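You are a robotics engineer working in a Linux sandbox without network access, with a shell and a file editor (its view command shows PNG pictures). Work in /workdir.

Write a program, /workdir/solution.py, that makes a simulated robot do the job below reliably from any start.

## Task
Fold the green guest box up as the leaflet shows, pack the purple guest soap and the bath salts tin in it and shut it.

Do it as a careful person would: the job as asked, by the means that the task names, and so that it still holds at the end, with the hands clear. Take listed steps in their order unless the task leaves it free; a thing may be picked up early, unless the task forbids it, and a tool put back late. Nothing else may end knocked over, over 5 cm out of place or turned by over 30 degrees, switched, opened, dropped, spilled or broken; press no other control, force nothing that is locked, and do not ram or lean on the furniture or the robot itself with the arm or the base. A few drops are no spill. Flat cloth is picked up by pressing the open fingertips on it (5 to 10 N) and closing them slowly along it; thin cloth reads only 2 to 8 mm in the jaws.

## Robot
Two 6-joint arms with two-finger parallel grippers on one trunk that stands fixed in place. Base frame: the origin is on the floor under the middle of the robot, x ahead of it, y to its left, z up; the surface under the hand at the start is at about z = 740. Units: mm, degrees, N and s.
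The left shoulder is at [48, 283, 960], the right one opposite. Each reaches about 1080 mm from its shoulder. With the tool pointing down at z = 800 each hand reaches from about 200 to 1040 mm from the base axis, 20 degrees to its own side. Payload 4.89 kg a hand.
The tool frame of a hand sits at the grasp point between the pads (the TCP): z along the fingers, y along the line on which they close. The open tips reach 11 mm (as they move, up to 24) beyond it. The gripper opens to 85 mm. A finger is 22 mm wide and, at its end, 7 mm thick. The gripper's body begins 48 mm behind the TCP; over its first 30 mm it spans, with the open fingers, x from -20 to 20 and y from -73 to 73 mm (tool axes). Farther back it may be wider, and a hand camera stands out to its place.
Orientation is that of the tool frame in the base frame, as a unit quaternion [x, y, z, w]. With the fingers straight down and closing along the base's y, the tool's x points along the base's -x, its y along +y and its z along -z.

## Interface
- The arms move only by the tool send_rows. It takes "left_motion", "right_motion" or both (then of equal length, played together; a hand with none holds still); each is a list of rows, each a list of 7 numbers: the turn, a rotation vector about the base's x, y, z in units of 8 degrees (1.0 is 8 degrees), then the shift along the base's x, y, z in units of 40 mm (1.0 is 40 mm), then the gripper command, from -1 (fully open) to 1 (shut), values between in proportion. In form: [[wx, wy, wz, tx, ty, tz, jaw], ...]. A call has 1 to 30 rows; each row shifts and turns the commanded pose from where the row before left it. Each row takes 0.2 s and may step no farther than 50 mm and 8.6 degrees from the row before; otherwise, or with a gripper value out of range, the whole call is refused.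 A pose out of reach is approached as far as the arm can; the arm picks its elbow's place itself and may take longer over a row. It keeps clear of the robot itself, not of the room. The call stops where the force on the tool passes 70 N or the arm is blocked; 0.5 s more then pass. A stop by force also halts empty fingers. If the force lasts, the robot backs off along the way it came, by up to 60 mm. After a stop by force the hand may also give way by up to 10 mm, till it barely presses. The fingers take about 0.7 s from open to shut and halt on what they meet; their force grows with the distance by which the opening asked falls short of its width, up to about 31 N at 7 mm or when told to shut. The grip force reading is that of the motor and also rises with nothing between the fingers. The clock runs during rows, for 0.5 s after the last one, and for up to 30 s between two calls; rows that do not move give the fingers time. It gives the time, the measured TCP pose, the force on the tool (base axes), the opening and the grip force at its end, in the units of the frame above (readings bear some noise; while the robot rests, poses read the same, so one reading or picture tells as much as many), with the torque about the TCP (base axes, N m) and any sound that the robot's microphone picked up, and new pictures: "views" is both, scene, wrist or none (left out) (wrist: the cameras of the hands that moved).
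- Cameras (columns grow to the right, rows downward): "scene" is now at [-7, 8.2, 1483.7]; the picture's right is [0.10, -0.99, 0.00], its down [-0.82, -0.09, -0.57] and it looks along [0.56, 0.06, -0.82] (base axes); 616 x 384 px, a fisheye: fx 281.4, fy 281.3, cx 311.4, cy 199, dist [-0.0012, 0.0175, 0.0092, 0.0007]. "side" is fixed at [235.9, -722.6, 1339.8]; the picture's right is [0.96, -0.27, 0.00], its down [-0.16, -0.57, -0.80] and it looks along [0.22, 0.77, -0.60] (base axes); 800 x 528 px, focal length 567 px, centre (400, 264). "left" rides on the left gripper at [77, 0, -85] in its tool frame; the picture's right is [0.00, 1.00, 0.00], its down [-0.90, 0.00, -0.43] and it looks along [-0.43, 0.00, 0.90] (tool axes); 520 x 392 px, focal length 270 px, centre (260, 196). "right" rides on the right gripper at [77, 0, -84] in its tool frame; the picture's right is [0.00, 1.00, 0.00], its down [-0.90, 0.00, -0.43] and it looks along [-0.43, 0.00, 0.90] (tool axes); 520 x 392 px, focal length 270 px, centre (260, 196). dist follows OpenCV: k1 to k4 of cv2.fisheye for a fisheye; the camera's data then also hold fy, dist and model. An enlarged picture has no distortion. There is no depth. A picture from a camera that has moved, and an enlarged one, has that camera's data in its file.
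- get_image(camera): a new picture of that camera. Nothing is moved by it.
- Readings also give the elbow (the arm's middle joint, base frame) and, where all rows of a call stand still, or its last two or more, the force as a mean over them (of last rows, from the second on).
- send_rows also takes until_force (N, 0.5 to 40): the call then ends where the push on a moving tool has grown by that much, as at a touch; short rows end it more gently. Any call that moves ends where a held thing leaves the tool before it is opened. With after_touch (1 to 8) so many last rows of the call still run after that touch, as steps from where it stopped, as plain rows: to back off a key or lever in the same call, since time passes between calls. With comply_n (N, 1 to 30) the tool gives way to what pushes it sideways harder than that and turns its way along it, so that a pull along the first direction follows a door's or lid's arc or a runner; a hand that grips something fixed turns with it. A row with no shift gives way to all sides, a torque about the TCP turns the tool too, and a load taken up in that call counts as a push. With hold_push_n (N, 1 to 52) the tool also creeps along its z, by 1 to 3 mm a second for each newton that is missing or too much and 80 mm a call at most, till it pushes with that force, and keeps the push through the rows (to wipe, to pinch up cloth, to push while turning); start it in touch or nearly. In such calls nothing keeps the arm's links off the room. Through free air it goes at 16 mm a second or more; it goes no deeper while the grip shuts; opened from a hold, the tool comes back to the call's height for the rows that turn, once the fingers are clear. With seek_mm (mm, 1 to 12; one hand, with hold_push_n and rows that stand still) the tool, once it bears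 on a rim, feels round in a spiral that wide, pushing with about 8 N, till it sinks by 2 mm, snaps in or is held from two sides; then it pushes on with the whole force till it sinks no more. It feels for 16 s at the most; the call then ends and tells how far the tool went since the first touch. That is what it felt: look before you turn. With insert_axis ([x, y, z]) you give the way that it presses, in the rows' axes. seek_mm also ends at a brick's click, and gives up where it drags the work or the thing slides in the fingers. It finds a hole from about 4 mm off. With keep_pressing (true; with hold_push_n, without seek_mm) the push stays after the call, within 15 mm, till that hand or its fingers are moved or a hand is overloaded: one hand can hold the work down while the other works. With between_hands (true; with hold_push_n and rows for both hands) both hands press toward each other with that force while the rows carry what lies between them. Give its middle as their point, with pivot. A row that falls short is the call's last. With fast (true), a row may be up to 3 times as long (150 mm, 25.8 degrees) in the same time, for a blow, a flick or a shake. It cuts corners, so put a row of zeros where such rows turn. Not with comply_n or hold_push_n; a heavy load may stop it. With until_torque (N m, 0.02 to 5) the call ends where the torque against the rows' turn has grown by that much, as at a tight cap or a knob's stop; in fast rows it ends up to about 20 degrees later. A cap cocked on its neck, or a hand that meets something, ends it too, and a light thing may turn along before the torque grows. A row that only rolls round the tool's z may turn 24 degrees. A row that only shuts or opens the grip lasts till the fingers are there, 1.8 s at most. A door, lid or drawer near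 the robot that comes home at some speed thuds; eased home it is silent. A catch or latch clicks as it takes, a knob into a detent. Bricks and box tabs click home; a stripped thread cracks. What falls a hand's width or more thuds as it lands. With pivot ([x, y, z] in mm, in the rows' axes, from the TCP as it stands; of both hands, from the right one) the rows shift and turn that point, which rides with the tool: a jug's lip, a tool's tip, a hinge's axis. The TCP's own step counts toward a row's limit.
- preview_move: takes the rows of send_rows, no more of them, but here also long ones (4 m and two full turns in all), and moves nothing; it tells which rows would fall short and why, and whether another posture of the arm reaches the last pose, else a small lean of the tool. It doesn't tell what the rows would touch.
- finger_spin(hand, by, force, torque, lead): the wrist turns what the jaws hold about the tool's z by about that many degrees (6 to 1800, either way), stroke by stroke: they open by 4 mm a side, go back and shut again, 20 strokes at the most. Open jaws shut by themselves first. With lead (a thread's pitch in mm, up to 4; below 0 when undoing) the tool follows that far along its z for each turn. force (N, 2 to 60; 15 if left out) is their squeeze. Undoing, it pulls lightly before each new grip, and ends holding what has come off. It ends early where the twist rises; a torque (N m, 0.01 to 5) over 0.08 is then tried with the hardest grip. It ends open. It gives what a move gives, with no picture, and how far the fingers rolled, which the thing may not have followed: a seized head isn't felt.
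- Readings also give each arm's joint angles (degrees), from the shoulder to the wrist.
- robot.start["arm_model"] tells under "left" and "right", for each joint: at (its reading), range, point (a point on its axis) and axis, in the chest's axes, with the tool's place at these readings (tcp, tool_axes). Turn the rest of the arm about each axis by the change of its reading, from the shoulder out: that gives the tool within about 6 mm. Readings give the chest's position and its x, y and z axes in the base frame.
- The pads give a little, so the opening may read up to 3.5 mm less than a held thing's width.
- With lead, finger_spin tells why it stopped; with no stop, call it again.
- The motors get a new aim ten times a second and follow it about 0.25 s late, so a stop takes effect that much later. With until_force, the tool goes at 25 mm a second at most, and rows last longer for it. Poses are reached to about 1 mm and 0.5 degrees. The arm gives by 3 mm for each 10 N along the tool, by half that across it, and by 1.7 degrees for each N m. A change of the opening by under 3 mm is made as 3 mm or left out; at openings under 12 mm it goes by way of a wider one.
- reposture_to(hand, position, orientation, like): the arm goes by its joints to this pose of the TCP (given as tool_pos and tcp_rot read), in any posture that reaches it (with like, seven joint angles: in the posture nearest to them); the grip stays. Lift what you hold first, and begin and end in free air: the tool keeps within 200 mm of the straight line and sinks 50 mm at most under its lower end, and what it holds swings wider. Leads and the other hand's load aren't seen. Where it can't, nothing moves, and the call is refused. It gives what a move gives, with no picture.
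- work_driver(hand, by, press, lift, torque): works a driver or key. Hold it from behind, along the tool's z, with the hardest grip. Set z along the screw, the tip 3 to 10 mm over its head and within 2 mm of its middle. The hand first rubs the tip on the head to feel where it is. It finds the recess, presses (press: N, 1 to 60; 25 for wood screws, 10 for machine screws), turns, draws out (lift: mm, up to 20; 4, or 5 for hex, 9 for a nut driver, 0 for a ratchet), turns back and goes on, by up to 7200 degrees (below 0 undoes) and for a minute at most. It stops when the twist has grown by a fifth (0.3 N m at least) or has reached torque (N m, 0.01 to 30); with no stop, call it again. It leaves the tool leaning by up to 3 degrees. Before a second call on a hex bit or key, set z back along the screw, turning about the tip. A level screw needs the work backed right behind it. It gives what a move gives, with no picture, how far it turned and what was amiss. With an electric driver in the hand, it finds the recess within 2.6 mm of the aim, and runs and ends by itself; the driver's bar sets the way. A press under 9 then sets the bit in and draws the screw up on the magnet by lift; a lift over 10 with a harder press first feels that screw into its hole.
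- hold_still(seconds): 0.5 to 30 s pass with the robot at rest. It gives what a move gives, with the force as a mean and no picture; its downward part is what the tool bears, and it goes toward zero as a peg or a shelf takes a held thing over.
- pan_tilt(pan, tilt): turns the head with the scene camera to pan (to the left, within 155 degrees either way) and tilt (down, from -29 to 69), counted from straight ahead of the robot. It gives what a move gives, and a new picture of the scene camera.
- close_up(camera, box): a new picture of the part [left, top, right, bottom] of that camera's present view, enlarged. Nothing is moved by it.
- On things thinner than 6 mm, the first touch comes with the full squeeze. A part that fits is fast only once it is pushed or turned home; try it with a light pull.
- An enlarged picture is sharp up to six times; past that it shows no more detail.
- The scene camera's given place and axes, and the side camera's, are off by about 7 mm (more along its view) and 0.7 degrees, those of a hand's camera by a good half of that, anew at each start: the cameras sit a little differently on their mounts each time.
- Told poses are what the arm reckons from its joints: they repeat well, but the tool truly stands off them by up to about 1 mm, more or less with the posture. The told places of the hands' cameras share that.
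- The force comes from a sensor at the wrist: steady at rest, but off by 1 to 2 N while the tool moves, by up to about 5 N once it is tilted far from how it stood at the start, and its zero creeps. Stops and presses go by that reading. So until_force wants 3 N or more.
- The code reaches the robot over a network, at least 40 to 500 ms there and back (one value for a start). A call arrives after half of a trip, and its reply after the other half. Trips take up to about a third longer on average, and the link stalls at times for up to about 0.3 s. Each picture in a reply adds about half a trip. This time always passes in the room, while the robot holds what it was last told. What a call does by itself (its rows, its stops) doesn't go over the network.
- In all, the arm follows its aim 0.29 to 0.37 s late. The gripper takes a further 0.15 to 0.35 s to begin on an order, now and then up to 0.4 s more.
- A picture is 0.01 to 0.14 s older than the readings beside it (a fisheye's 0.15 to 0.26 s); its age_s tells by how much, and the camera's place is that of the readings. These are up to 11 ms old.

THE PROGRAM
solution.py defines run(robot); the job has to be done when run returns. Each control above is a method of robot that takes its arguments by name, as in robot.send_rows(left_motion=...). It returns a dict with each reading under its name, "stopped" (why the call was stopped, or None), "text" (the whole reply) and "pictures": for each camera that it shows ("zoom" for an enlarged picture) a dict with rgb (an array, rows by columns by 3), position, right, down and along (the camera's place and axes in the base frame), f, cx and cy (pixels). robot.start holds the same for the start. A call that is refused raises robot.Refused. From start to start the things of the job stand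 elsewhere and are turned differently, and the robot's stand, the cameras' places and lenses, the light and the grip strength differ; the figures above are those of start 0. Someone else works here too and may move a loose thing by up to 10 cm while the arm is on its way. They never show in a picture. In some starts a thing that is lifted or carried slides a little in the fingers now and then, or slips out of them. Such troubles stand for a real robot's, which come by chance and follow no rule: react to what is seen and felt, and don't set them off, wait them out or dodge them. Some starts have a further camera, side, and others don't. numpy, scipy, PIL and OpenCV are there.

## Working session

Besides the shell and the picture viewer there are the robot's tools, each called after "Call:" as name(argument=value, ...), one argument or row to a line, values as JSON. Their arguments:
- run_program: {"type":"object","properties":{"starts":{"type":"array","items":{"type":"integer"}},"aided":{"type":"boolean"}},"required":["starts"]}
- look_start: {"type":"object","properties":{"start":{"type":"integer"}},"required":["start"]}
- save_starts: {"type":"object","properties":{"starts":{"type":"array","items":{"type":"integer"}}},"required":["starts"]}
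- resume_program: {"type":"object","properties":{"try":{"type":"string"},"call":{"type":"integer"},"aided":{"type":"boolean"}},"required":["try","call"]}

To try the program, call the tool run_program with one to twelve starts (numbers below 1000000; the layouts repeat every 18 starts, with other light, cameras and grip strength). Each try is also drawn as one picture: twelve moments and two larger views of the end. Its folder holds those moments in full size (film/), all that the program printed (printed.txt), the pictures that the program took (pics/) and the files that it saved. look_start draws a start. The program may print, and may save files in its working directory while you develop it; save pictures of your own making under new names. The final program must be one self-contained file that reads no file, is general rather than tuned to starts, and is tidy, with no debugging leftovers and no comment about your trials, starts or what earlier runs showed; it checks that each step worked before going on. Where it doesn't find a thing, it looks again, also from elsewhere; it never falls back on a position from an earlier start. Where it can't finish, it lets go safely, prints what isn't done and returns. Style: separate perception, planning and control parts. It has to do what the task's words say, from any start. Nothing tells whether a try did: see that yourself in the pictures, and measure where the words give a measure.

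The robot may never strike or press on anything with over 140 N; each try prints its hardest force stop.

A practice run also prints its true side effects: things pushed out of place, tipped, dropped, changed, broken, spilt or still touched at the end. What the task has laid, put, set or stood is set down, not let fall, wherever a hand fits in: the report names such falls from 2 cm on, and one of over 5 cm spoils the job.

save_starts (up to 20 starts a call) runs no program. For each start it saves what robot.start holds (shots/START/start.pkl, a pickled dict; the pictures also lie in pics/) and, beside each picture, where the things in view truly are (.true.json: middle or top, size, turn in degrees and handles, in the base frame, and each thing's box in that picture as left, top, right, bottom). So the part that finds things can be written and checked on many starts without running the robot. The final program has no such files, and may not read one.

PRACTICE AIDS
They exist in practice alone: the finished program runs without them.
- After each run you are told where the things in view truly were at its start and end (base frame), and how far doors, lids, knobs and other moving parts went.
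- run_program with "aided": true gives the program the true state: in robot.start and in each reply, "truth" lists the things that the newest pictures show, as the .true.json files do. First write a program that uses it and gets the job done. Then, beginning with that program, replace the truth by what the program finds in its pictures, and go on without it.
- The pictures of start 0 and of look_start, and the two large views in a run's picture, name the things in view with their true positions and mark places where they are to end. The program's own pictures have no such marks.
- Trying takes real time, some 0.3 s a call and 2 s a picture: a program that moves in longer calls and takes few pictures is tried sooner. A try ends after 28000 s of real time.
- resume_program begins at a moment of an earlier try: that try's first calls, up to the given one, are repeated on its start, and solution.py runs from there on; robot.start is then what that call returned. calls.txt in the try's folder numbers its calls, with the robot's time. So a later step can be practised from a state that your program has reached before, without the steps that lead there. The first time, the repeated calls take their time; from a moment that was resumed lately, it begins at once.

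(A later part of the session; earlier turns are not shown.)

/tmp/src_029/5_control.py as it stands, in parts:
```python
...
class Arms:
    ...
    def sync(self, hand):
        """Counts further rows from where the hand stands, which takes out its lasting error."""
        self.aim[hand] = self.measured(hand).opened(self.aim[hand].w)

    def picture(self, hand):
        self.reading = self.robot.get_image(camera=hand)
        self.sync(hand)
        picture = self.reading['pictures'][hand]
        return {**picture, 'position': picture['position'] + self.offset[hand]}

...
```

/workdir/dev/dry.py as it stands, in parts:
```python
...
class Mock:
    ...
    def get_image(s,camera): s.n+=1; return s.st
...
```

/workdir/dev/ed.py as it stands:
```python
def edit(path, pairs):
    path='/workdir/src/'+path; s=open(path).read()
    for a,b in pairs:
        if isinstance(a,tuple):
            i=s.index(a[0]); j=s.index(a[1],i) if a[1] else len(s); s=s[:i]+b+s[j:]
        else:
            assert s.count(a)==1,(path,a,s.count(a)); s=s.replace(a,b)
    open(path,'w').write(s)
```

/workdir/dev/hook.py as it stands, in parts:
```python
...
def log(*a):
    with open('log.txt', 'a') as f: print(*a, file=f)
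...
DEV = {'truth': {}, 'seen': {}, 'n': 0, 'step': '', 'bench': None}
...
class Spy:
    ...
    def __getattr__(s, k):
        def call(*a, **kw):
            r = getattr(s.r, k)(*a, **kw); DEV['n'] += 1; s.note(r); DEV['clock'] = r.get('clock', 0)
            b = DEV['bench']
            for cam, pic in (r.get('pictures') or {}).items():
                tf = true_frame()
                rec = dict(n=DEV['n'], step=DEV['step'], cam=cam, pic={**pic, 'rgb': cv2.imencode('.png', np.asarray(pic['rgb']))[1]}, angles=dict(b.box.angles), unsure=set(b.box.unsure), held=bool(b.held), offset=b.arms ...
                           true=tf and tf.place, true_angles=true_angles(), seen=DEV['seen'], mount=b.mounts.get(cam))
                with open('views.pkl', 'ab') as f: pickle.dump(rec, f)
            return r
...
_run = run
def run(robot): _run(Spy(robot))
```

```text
truly, at the start (base frame, mm): green guest box middle [388.0, -210.0, 741.0], turned 171.0 degrees; purple guest soap middle [501.0, 129.0, 754.0], turned -49.0 degrees; green guest box inside top [388.0, -211.0, 742.0], turned 171.0 degrees; bath salts tin middle [577.0, 188.0, 754.0], turned -60.0 degrees; red soap tray middle [539.0, 159.0, 745.0], turned -52.0 degrees; guest box leaflet middle [709.0, -241.0, 873.0], turned -94.0 degrees; green guest box left back ear middle [480.0, -314.0, 741.0], turned to 0.0 degrees (shut 90.0, open 0.0); green guest box left side middle [495.0, -227.0, 741.0], turned to -0.0 degrees (shut 90.0, open 0.0); green guest box left lid wing middle [457.0, -401.0, 741.0], turned to 0.0 degrees (shut 90.0, open 0.0); green guest box left front ear middle [508.0, -139.0, 741.0], turned to -0.0 degrees (shut 90.0, open 0.0); green guest box inner wall middle [411.0, -64.0, 741.0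], turned to -0.0 degrees (shut 90.0, open 0.0); green guest box back wall middle [374.0, -298.0, 741.0], turned to -0.0 degrees (shut 90.0, open 0.0); green guest box lid middle [361.0, -383.0, 741.0], turned to -0.0 degrees (shut 90.0, open 0.0); green guest box wall top middle [406.0, -93.0, 741.0], turned to -0.0 degrees (shut 90.0, open 0.0); green guest box front wall middle [402.0, -122.0, 741.0], turned to -0.0 degrees (shut 90.0, open 0.0); green guest box lid flap middle [348.0, -463.0, 741.0], turned to -0.0 degrees (shut 90.0, open 0.0)
truly, at the end (base frame, mm): green guest box middle [388.0, -210.0, 741.0], turned 171.0 degrees; purple guest soap middle [501.0, 129.0, 754.0], turned -49.0 degrees; green guest box inside top [388.0, -211.0, 742.0], turned 171.0 degrees; bath salts tin middle [577.0, 188.0, 754.0], turned -60.0 degrees; green guest box back wall middle [374.0, -298.0, 741.0], turned to -0.0 degrees (shut 90.0, open 0.0); green guest box left side middle [495.0, -227.0, 741.0], turned to -0.0 degrees (shut 90.0, open 0.0); green guest box front wall middle [402.0, -122.0, 741.0], turned to -0.0 degrees (shut 90.0, open 0.0); green guest box right side middle [281.0, -193.0, 741.0], turned to -0.0 degrees (shut 90.0, open 0.0); green guest box wall top middle [406.0, -93.0, 741.0], turned to -0.0 degrees (shut 90.0, open 0.0); green guest box left back ear middle [480.0, -314.0, 741.0], turned to 0.0 degrees (shut 90.0, open 0.0); green guest box left front ear middle [508.0, -139.0, 741.0], turned to -0.0 degrees (shut 90.0, open 0.0); green guest box right back ear middle [268.0, -281.0, 741.0], turned to 0.0 degrees (shut 90.0, open 0.0); green guest box inner wall middle [411.0, -64.0, 741.0], turned to -0.0 degrees (shut 90.0, open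 0.0); green guest box right front ear middle [295.0, -105.0, 741.0], turned to -0.0 degrees (shut 90.0, open 0.0); green guest box lid middle [361.0, -383.0, 741.0], turned to -0.0 degrees (shut 90.0, open 0.0); green guest box left lid wing middle [457.0, -401.0, 741.0], turned to 0.0 degrees (shut 90.0, open 0.0)
truly, parts that move: green guest box left back ear turns from 90 (shut) to 0 (open) degrees: 0 at the start, 0 to 0 on the way, 0 at the end; green guest box left side turns from 90 (shut) to 0 (open) degrees: -0 at the start, -0 to -0 on the way, -0 at the end; green guest box left lid wing turns from 90 (shut) to 0 (open) degrees: 0 at the start, 0 to 0 on the way, 0 at the end; green guest box left front ear turns from 90 (shut) to 0 (open) degrees: -0 at the start, -0 to -0 on the way, -0 at the end; green guest box inner wall turns from 90 (shut) to 0 (open) degrees: -0 at the start, -0 to -0 on the way, -0 at the end; green guest box back wall turns from 90 (shut) to 0 (open) degrees: -0 at the start, -0 to -0 on the way, -0 at the end; green guest box lid turns from 90 (shut) to 0 (open) degrees: -0 at the start, -0 to -0 on the way, -0 at the end; green guest box wall top turns from 90 (shut) to 0 (open) degrees: -0 at the start, -0 to -0 on the way, -0 at the end
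Traceback (most recent call last):
  File "solution.py", line 1604, in run
    def run(robot): _run(Spy(robot))
                    ~~~~^^^^^^^^^^^^
  File "solution.py", line 1493, in run
    trouble = job.attempt(action)
  File "solution.py", line 1601, in attempt
    return _attempt(self, logged, min(tries, TRIES))
  File "solution.py", line 1481, in attempt
    action()
    ~~~~~~^^
  File "solution.py", line 1598, in logged
    try: action()
         ~~~~~~^^
  File "solution.py", line 1227, in survey
    self.calibrate('right')
    ~~~~~~~~~~~~~~^^^^^^^^^
  File "solution.py", line 1581, in calibrate
    _cal(self, hand); tf = true_frame()
    ~~~~^^^^^^^^^^^^
  File "solution.py", line 1244, in calibrate
    views.append(bench.view(hand))
                 ~~~~~~~~~~^^^^^^
  File "solution.py", line 1048, in view
    return View(self.arms.picture(hand), self.mounts.get(hand))
                ~~~~~~~~~~~~~~~~~^^^^^^
  File "solution.py", line 970, in picture
    self.sync(hand)
    ~~~~~~~~~^^^^^^
  File "solution.py", line 966, in sync
    self.aim[hand] = self.measured(hand).opened(self.aim[hand].w)
                     ~~~~~~~~~~~~~^^^^^^
  File "solution.py", line 955, in measured
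    return Pose(reading[hand + '_tool_pos'] + self.offset[hand], Rotation.from_quat(reading[hand + '_tcp_rot']),
                ~~~~~~~^^^^^^^^^^^^^^^^^^^^
KeyError: 'right_tool_pos'

start 9: the program crashed; ended at 10 s after 5 calls; force stops 0; side effects: none; picture: runs/029_start9/film.png
truly, at the start (base frame, mm): green guest box middle [401.0, -24.0, 741.0], turned -172.0 degrees; purple guest soap middle [381.0, 232.0, 754.0], turned 99.0 degrees; green guest box inside top [401.0, -26.0, 742.0], turned -172.0 degrees; bath salts tin middle [286.0, 223.0, 754.0], turned 88.0 degrees; guest box leaflet middle [678.0, 3.0, 873.0], turned -89.0 degrees; green guest box left back ear middle [520.0, -97.0, 741.0], turned to 0.0 degrees (shut 90.0, open 0.0); green guest box left side middle [508.0, -9.0, 741.0], turned to -0.0 degrees (shut 90.0, open 0.0); green guest box left lid wing middle [523.0, -187.0, 741.0], turned to 0.0 degrees (shut 90.0, open 0.0); green guest box back wall middle [413.0, -113.0, 741.0], turned to -0.0 degrees (shut 90.0, open 0.0); green guest box left front ear middle [495.0, 79.0, 741.0], turned to -0.0 degrees (shut 90.0, open 0.0); red soap tray middle [334.0, 228.0, 745.0], turned 96.0 degrees; green guest box lid middle [425.0, -197.0, 741.0], turned to -0.0 degrees (shut 90.0, open 0.0); green guest box front wall middle [388.0, 64.0, 741.0], turned to -0.0 degrees (shut 90.0, open 0.0); green guest box lid flap middle [437.0, -278.0, 741.0], turned to -0.0 degrees (shut 90.0, open 0.0); green guest box wall top middle [384.0, 93.0, 741.0], turned to -0.0 degrees (shut 90.0, open 0.0); green guest box right back ear middle [307.0, -127.0, 741.0], turned to 0.0 degrees (shut 90.0, open 0.0)
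truly, at the end (base frame, mm): green guest box middle [401.0, -24.0, 741.0], turned -172.0 degrees; purple guest soap middle [381.0, 232.0, 754.0], turned 99.0 degrees; green guest box inside top [401.0, -26.0, 742.0], turned -172.0 degrees; bath salts tin middle [286.0, 223.0, 754.0], turned 88.0 degrees; green guest box front wall middle [388.0, 64.0, 741.0], turned to -0.0 degrees (shut 90.0, open 0.0); green guest box back wall middle [413.0, -113.0, 741.0], turned to -0.0 degrees (shut 90.0, open 0.0); green guest box left side middle [508.0, -9.0, 741.0], turned to -0.0 degrees (shut 90.0, open 0.0); green guest box wall top middle [384.0, 93.0, 741.0], turned to -0.0 degrees (shut 90.0, open 0.0); green guest box right side middle [294.0, -40.0, 741.0], turned to -0.0 degrees (shut 90.0, open 0.0); green guest box left front ear middle [495.0, 79.0, 741.0], turned to -0.0 degrees (shut 90.0, open 0.0); green guest box left back ear middle [520.0, -97.0, 741.0], turned to 0.0 degrees (shut 90.0, open 0.0); green guest box inner wall middle [380.0, 122.0, 741.0], turned to -0.0 degrees (shut 90.0, open 0.0); green guest box right front ear middle [282.0, 49.0, 741.0], turned to -0.0 degrees (shut 90.0, open 0.0); green guest box right back ear middle [307.0, -127.0, 741.0], turned to 0.0 degrees (shut 90.0, open 0.0); green guest box lid middle [425.0, -197.0, 741.0], turned to -0.0 degrees (shut 90.0, open 0.0); guest box leaflet middle [678.0, 3.0, 873.0], turned -89.0 degrees
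truly, parts that move: green guest box left back ear turns from 90 (shut) to 0 (open) degrees: 0 at the start, 0 to 0 on the way, 0 at the end; green guest box left side turns from 90 (shut) to 0 (open) degrees: -0 at the start, -0 to -0 on the way, -0 at the end; green guest box left lid wing turns from 90 (shut) to 0 (open) degrees: 0 at the start, 0 to 0 on the way, 0 at the end; green guest box back wall turns from 90 (shut) to 0 (open) degrees: -0 at the start, -0 to -0 on the way, -0 at the end; green guest box left front ear turns from 90 (shut) to 0 (open) degrees: -0 at the start, -0 to -0 on the way, -0 at the end; green guest box lid turns from 90 (shut) to 0 (open) degrees: -0 at the start, -0 to -0 on the way, -0 at the end; green guest box front wall turns from 90 (shut) to 0 (open) degrees: -0 at the start, -0 to -0 on the way, -0 at the end; green guest box lid flap turns from 90 (shut) to 0 (open) degrees: -0 at the start, -0 to -0 on the way, -0 at the end
Traceback (most recent call last):
  File "solution.py", line 1604, in run
    def run(robot): _run(Spy(robot))
                    ~~~~^^^^^^^^^^^^
  File "solution.py", line 1493, in run
    trouble = job.attempt(action)
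  File "solution.py", line 1601, in attempt
    return _attempt(self, logged, min(tries, TRIES))
  File "solution.py", line 1481, in attempt
    action()
    ~~~~~~^^
  File "solution.py", line 1598, in logged
    try: action()
         ~~~~~~^^
  File "solution.py", line 1227, in survey
    self.calibrate('right')
    ~~~~~~~~~~~~~~^^^^^^^^^
  File "solution.py", line 1581, in calibrate
    _cal(self, hand); tf = true_frame()
    ~~~~^^^^^^^^^^^^
  File "solution.py", line 1244, in calibrate
    views.append(bench.view(hand))
                 ~~~~~~~~~~^^^^^^
  File "solution.py", line 1048, in view
    return View(self.arms.picture(hand), self.mounts.get(hand))
                ~~~~~~~~~~~~~~~~~^^^^^^
  File "solution.py", line 970, in picture
    self.sync(hand)
    ~~~~~~~~~^^^^^^
  File "solution.py", line 966, in sync
    self.aim[hand] = self.measured(hand).opened(self.aim[hand].w)
                     ~~~~~~~~~~~~~^^^^^^
  File "solution.py", line 955, in measured
    return Pose(reading[hand + '_tool_pos'] + self.offset[hand], Rotation.from_quat(reading[hand + '_tcp_rot']),
                ~~~~~~~^^^^^^^^^^^^^^^^^^^^
KeyError: 'right_tool_pos'

start 12: the program crashed; ended at 10 s after 5 calls; force stops 0; side effects: none; picture: runs/029_start12/film.png
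truly, at the start (base frame, mm): green guest box middle [346.0, -151.0, 741.0], turned 175.0 degrees; purple guest soap middle [497.0, 175.0, 754.0], turned 109.0 degrees; green guest box inside top [346.0, -152.0, 742.0], turned 175.0 degrees; bath salts tin middle [405.0, 148.0, 754.0], turned 98.0 degrees; guest box leaflet middle [669.0, -199.0, 873.0], turned -94.0 degrees; red soap tray middle [451.0, 162.0, 745.0], turned 106.0 degrees; green guest box left back ear middle [446.0, -247.0, 741.0], turned to 0.0 degrees (shut 90.0, open 0.0); green guest box left lid wing middle [429.0, -336.0, 741.0], turned to 0.0 degrees (shut 90.0, open 0.0); green guest box left side middle [453.0, -159.0, 741.0], turned to -0.0 degrees (shut 90.0, open 0.0); green guest box left front ear middle [460.0, -70.0, 741.0], turned to -0.0 degrees (shut 90.0, open 0.0)
truly, at the end (base frame, mm): green guest box middle [346.0, -151.0, 741.0], turned 175.0 degrees; purple guest soap middle [497.0, 175.0, 754.0], turned 109.0 degrees; green guest box inside top [346.0, -152.0, 742.0], turned 175.0 degrees; bath salts tin middle [405.0, 148.0, 754.0], turned 98.0 degrees; green guest box front wall middle [353.0, -62.0, 741.0], turned to -0.0 degrees (shut 90.0, open 0.0); green guest box left side middle [453.0, -159.0, 741.0], turned to -0.0 degrees (shut 90.0, open 0.0); green guest box back wall middle [339.0, -239.0, 741.0], turned to -0.0 degrees (shut 90.0, open 0.0); green guest box wall top middle [355.0, -32.0, 741.0], turned to -0.0 degrees (shut 90.0, open 0.0); green guest box left front ear middle [460.0, -70.0, 741.0], turned to -0.0 degrees (shut 90.0, open 0.0); green guest box right side middle [238.0, -142.0, 741.0], turned to -0.0 degrees (shut 90.0, open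 0.0); green guest box inner wall middle [357.0, -3.0, 741.0], turned to -0.0 degrees (shut 90.0, open 0.0); green guest box left back ear middle [446.0, -247.0, 741.0], turned to 0.0 degrees (shut 90.0, open 0.0); green guest box right front ear middle [245.0, -53.0, 741.0], turned to -0.0 degrees (shut 90.0, open 0.0); green guest box right back ear middle [231.0, -230.0, 741.0], turned to 0.0 degrees (shut 90.0, open 0.0); green guest box lid middle [332.0, -325.0, 741.0], turned to -0.0 degrees (shut 90.0, open 0.0); green guest box left lid wing middle [429.0, -336.0, 741.0], turned to 0.0 degrees (shut 90.0, open 0.0)
truly, parts that move: green guest box left back ear turns from 90 (shut) to 0 (open) degrees: 0 at the start, 0 to 0 on the way, 0 at the end; green guest box left lid wing turns from 90 (shut) to 0 (open) degrees: 0 at the start, 0 to 0 on the way, 0 at the end; green guest box left side turns from 90 (shut) to 0 (open) degrees: -0 at the start, -0 to -0 on the way, -0 at the end; green guest box left front ear turns from 90 (shut) to 0 (open) degrees: -0 at the start, -0 to -0 on the way, -0 at the end; green guest box inner wall turns from 90 (shut) to 0 (open) degrees: -0 at the start, -0 to -0 on the way, -0 at the end; green guest box lid flap turns from 90 (shut) to 0 (open) degrees: -0 at the start, -0 to -0 on the way, -0 at the end; green guest box lid turns from 90 (shut) to 0 (open) degrees: -0 at the start, -0 to -0 on the way, -0 at the end; green guest box right lid wing turns from 90 (shut) to 0 (open) degrees: 0 at the start, 0 to 0 on the way, 0 at the end
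Traceback (most recent call last):
  File "solution.py", line 1604, in run
    def run(robot): _run(Spy(robot))
                    ~~~~^^^^^^^^^^^^
  File "solution.py", line 1493, in run
    trouble = job.attempt(action)
  File "solution.py", line 1601, in attempt
    return _attempt(self, logged, min(tries, TRIES))
  File "solution.py", line 1481, in attempt
    action()
    ~~~~~~^^
  File "solution.py", line 1598, in logged
    try: action()
         ~~~~~~^^
  File "solution.py", line 1227, in survey
    self.calibrate('right')
    ~~~~~~~~~~~~~~^^^^^^^^^
  File "solution.py", line 1581, in calibrate
    _cal(self, hand); tf = true_frame()
    ~~~~^^^^^^^^^^^^
  File "solution.py", line 1244, in calibrate
    views.append(bench.view(hand))
                 ~~~~~~~~~~^^^^^^
  File "solution.py", line 1048, in view
    return View(self.arms.picture(hand), self.mounts.get(hand))
                ~~~~~~~~~~~~~~~~~^^^^^^
  File "solution.py", line 970, in picture
    self.sync(hand)
    ~~~~~~~~~^^^^^^
  File "solution.py", line 966, in sync
    self.aim[hand] = self.measured(hand).opened(self.aim[hand].w)
                     ~~~~~~~~~~~~~^^^^^^
  File "solution.py", line 955, in measured
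    return Pose(reading[hand + '_tool_pos'] + self.offset[hand], Rotation.from_quat(reading[hand + '_tcp_rot']),
                ~~~~~~~^^^^^^^^^^^^^^^^^^^^
KeyError: 'right_tool_pos'

start 16: the program crashed; ended at 9 s after 5 calls; force stops 0; side effects: none; picture: runs/029_start16/film.png
truly, at the start (base frame, mm): green guest box middle [343.0, -212.0, 741.0], turned -163.0 degrees; purple guest soap middle [472.0, 207.0, 754.0], turned -155.0 degrees; green guest box inside top [344.0, -213.0, 742.0], turned -163.0 degrees; bath salts tin middle [508.0, 118.0, 754.0], turned -166.0 degrees; guest box leaflet middle [696.0, -199.0, 873.0], turned -96.0 degrees; green guest box left lid wing middle [489.0, -353.0, 741.0], turned to 0.0 degrees (shut 90.0, open 0.0); green guest box left back ear middle [472.0, -265.0, 741.0], turned to 0.0 degrees (shut 90.0, open 0.0); green guest box lid middle [395.0, -379.0, 741.0], turned to -0.0 degrees (shut 90.0, open 0.0); green guest box left side middle [447.0, -180.0, 741.0], turned to -0.0 degrees (shut 90.0, open 0.0); green guest box lid flap middle [419.0, -457.0, 741.0], turned to -0.0 degrees (shut 90.0, open 0.0); green guest box back wall middle [370.0, -297.0, 741.0], turned to -0.0 degrees (shut 90.0, open 0.0); red soap tray middle [490.0, 162.0, 745.0], turned -158.0 degrees; green guest box left front ear middle [420.0, -95.0, 741.0], turned to -0.0 degrees (shut 90.0, open 0.0); green guest box right lid wing middle [302.0, -411.0, 741.0], turned to 0.0 degrees (shut 90.0, open 0.0); green guest box right back ear middle [266.0, -328.0, 741.0], turned to 0.0 degrees (shut 90.0, open 0.0); green guest box front wall middle [317.0, -127.0, 741.0], turned to -0.0 degrees (shut 90.0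, open 0.0)
truly, at the end (base frame, mm): green guest box middle [343.0, -212.0, 741.0], turned -163.0 degrees; purple guest soap middle [472.0, 207.0, 754.0], turned -155.0 degrees; green guest box inside top [344.0, -213.0, 742.0], turned -163.0 degrees; bath salts tin middle [508.0, 118.0, 754.0], turned -166.0 degrees; green guest box front wall middle [317.0, -127.0, 741.0], turned to -0.0 degrees (shut 90.0, open 0.0); green guest box back wall middle [370.0, -297.0, 741.0], turned to -0.0 degrees (shut 90.0, open 0.0); green guest box left side middle [447.0, -180.0, 741.0], turned to -0.0 degrees (shut 90.0, open 0.0); green guest box wall top middle [308.0, -99.0, 741.0], turned to -0.0 degrees (shut 90.0, open 0.0); green guest box right side middle [240.0, -244.0, 741.0], turned to -0.0 degrees (shut 90.0, open 0.0); green guest box left front ear middle [420.0, -95.0, 741.0], turned to -0.0 degrees (shut 90.0, open 0.0); green guest box left back ear middle [472.0, -265.0, 741.0], turned to 0.0 degrees (shut 90.0, open 0.0); green guest box inner wall middle [300.0, -71.0, 741.0], turned to -0.0 degrees (shut 90.0, open 0.0); green guest box right front ear middle [214.0, -159.0, 741.0], turned to -0.0 degrees (shut 90.0, open 0.0); green guest box right back ear middle [266.0, -328.0, 741.0], turned to 0.0 degrees (shut 90.0, open 0.0); green guest box lid middle [395.0, -379.0, 741.0], turned to -0.0 degrees (shut 90.0, open 0.0); green guest box left lid wing middle [489.0, -353.0, 741.0], turned to 0.0 degrees (shut 90.0, open 0.0)
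truly, parts that move: green guest box left lid wing turns from 90 (shut) to 0 (open) degrees: 0 at the start, 0 to 0 on the way, 0 at the end; green guest box left back ear turns from 90 (shut) to 0 (open) degrees: 0 at the start, 0 to 0 on the way, 0 at the end; green guest box lid turns from 90 (shut) to 0 (open) degrees: -0 at the start, -0 to -0 on the way, -0 at the end; green guest box left side turns from 90 (shut) to 0 (open) degrees: -0 at the start, -0 to -0 on the way, -0 at the end; green guest box lid flap turns from 90 (shut) to 0 (open) degrees: -0 at the start, -0 to -0 on the way, -0 at the end; green guest box back wall turns from 90 (shut) to 0 (open) degrees: -0 at the start, -0 to -0 on the way, -0 at the end; green guest box left front ear turns from 90 (shut) to 0 (open) degrees: -0 at the start, -0 to -0 on the way, -0 at the end; green guest box right lid wing turns from 90 (shut) to 0 (open) degrees: 0 at the start, 0 to 0 on the way, 0 at the end
Traceback (most recent call last):
  File "solution.py", line 1604, in run
    def run(robot): _run(Spy(robot))
                    ~~~~^^^^^^^^^^^^
  File "solution.py", line 1493, in run
    trouble = job.attempt(action)
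  File "solution.py", line 1601, in attempt
    return _attempt(self, logged, min(tries, TRIES))
  File "solution.py", line 1481, in attempt
    action()
    ~~~~~~^^
  File "solution.py", line 1598, in logged
    try: action()
         ~~~~~~^^
  File "solution.py", line 1227, in survey
    self.calibrate('right')
    ~~~~~~~~~~~~~~^^^^^^^^^
  File "solution.py", line 1581, in calibrate
    _cal(self, hand); tf = true_frame()
    ~~~~^^^^^^^^^^^^
  File "solution.py", line 1244, in calibrate
    views.append(bench.view(hand))
                 ~~~~~~~~~~^^^^^^
  File "solution.py", line 1048, in view
    return View(self.arms.picture(hand), self.mounts.get(hand))
                ~~~~~~~~~~~~~~~~~^^^^^^
  File "solution.py", line 970, in picture
    self.sync(hand)
    ~~~~~~~~~^^^^^^
  File "solution.py", line 966, in sync
    self.aim[hand] = self.measured(hand).opened(self.aim[hand].w)
                     ~~~~~~~~~~~~~^^^^^^
  File "solution.py", line 955, in measured
    return Pose(reading[hand + '_tool_pos'] + self.offset[hand], Rotation.from_quat(reading[hand + '_tcp_rot']),
                ~~~~~~~^^^^^^^^^^^^^^^^^^^^
KeyError: 'right_tool_pos'
```

```bash
cd /workdir; grep -n "views=\|get_image\|hold_still" dev/lib.py dev/steps*.py dev/dry2.py /tmp/src_028/*.py | cut -c1-220; cat runs/029_start0/calls.txt | cut -c1-200; cat runs/029_start0/log.txt | head -5 | cut -c1-200; grep -n "class\|def " dev/dry2.py
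```

```text
dev/lib.py:58:    def go(s, left=None, right=None, step=30, turn=7, views=None, tag='', carrying=False, **kw):
dev/lib.py:83:            return s.go(**rest, **{h: v[min(k, len(v) - 1):] for h, v in paths.items()}, step=step, turn=turn, views=views, tag=tag, **kw)
dev/lib.py:86:        r = s.r.get_image(camera=cam); s.n += 1; s.note(r); s.cams[cam] = r['pictures'][cam]; return r['pictures'][cam]
dev/steps2.py:94:    b.r.hold_still(seconds=5); locate(b)
/tmp/src_028/5_control.py:95:        return View(self.robot.get_image(camera=hand)['pictures'][hand], self.mounts.get(hand))
1 1.5 s send_rows
2 4.0 s send_rows
3 5.2 s pan_tilt
4 9.7 s send_rows
5 9.8 s get_image
#0 == survey  t0
  #1 park t2 L(10.2 419.4 250.4) e(0.1 -0.5 0.4) F(0 0 0) w0.0  left joints allow a turn about the tool's z of: [160.0, -180.0]
  #2 park t4 R(9.1 -459.5 249.9) e(-0.9 0.4 -0.1) F(0 0 0) w0.0  right joints allow a turn about the tool's z of: [210.0, -130.0]
  #4 calibrate t10 R(10.1 4.4 200.0) e(0.2 -0.6 0.0) F(-0 -1 0) w0.0  right joints allow a turn about the tool's z of: [140.0, -200.0]
#5 !! KeyError 'right_tool_pos' Traceback (most recent call last):
6:def one(n):
16:    def item(v,it,c,fl,r):
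20:    def force(s,h):
28:    def pick2(s,it,*a):
30:    def put2(s,it): put(s,it); S['put'].add(it); return True
31:    def drag2(s,h,goal): S['drags'].append(f"{S['cur']}:{goal.place-S['F'].place}"); drag(s,h,goal); S['F']=goal
32:    def att2(s,a):
```

```bash
cd /workdir; cat > /tmp/e.py <<'EOF'
exec(open('dev/ed.py').read())
edit('5_control.py',[("""        self.reading = self.robot.get_image(camera=hand)
        self.sync(hand)
        picture = self.reading['pictures'][hand]
""","""        self.sync(hand)
        picture = self.robot.get_image(camera=hand)['pictures'][hand]
""")])
EOF
python3 /tmp/e.py
python3 - <<'EOF'
s=open('/workdir/dev/hook.py').read()
s=s.replace("(clock|(left|right)_\\w+( angles)?:|","(clock|(left|right) joints allow|(left|right)_\\w+( angles)?:|")
s=s.replace("def run(robot): _run(Spy(robot))","""def run(robot):
    try: _run(Spy(robot))
    except Exception as e: log('CRASH', traceback.format_exc()); print('CRASH', repr(e))""")
s=s.replace("DEV['clock'] = r.get('clock', 0)","DEV['clock'] = r.get('clock', DEV.get('clock', 0))")
open('/workdir/dev/hook.py','w').write(s)
EOF
cat dev/dry2.py | cut -c1-260; grep -n "class Fake" -A40 dev/*.py | grep -n "get_image" | cut -c1-250; dev/build.sh dev/hook.py
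```

```text
"""dry run of src/ with a kinematic mock and stubbed perception"""
import sys,json,glob,os,inspect,numpy as np
sys.path.insert(0,'/workdir/dev'); from dry import Mock
np.set_printoptions(precision=0,suppress=True,linewidth=200)
P=json.load(open('/workdir/dev/poses.json'))
def one(n):
    m=Mock(n); g={}; exec(''.join(open(f).read() for f in sorted(glob.glob('/workdir/src/[1-6]_*.py'))),g)
    Frame,Bench,Job,vec=g['Frame'],g['Bench'],g['Job'],g['vec']; th={t['name']:t for t in m.start['truth']}
    S={'F':Frame(*P[n]),'drags':[],'n':0,'step':{}, 'put':set()}
    m.Refused=type('Refused',(Exception,),{}); m.pan_tilt=lambda **k:m.start
    Bench.view=lambda s,h:None
    rf,ff=g['rough_frame'],g['fit_box']; seen=lambda:g['Sighting'](S['F'],{},np.zeros(6),True)
    g['rough_frame']=lambda v,*a: rf(v,*a) if v else S['F']
    g['fit_box']=lambda vs,*a,**k: ff(vs,*a,**k) if vs[0] else seen()
    g['locate_box']=lambda *a:seen(); g['crease_angles']=lambda v,b,r:{k:b.angles[k] for k in r}; g['Arms'].torque=lambda s,h:np.zeros(3)
    def item(v,it,c,fl,r):
        if it in S['put']: return Frame(*S['F'].to_base(g['BERTHS'][it])[:2],0)
        t=th['purple guest soap' if it is g['SOAP'] else 'bath salts tin']; return Frame(*t['centre'][:2],t['yaw'])
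    g['find_item']=item
    def force(s,h):
        f=inspect.currentframe().f_back; k=f.f_code.co_name
        if k in('press','draw_sides'): return vec(0,0,2*f.f_locals.get('depth',6) if 'free' in f.f_locals else 0)
        if k=='lift_edge': return 8*f.f_locals['fold'].out
        if k=='seat_tabs' and f.f_locals.get('palm')==36: s.arms.clicks+=2
        return vec(0,0,0)
    Bench.force=force
    pick,put,drag,att=Bench.pick,Bench.put,Bench.drag,Job.attempt
    def pick2(s,it,*a):
        ms=s.measured; s.measured=lambda h:ms(h).opened(it.width); r=pick(s,it,*a); del s.measured; return r
    def put2(s,it): put(s,it); S['put'].add(it); return True
    def drag2(s,h,goal): S['drags'].append(f"{S['cur']}:{goal.place-S['F'].place}"); drag(s,h,goal); S['F']=goal
    def att2(s,a):
        S['cur']=str(getattr(a,'args',[''])[0])[:16] if hasattr(a,'args') else a.__name__; n0=m.n; a()
        for i in range(n0,m.n+1): S['step'][i]=S['cur']
    Bench.pick,Bench.put,Bench.drag,Job.attempt=pick2,put2,drag2,att2; g['print']=lambda *a:None
    g['run'](m)
    print(n,np.array(P[n]),f't={m.t:.0f}',*[f'{k} {r[1]:.0f} {S["step"].get(r[2])}/{r[3]};' for k in('joint','arms','leaflet','table') for r in [min(x for x in m.rep if x[0]==k)]],*S['drags'])
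    if os.environ.get('V'):
        for k,lim in(('arms',25),('joint',8),('leaflet',30),('table',15)):
            calls=sorted({x[2] for x in m.rep if x[0]==k and x[1]<lim})
            if calls: print('  ',k,*[f'#{c}{S["step"].get(c)}:{r[1]:.0f}({r[3]})' for c in calls for r in [min(x for x in m.rep if x[0]==k and x[2]==c)]])
for n in ([int(a) for a in sys.argv[1:]] or range(18)): one(n)
```

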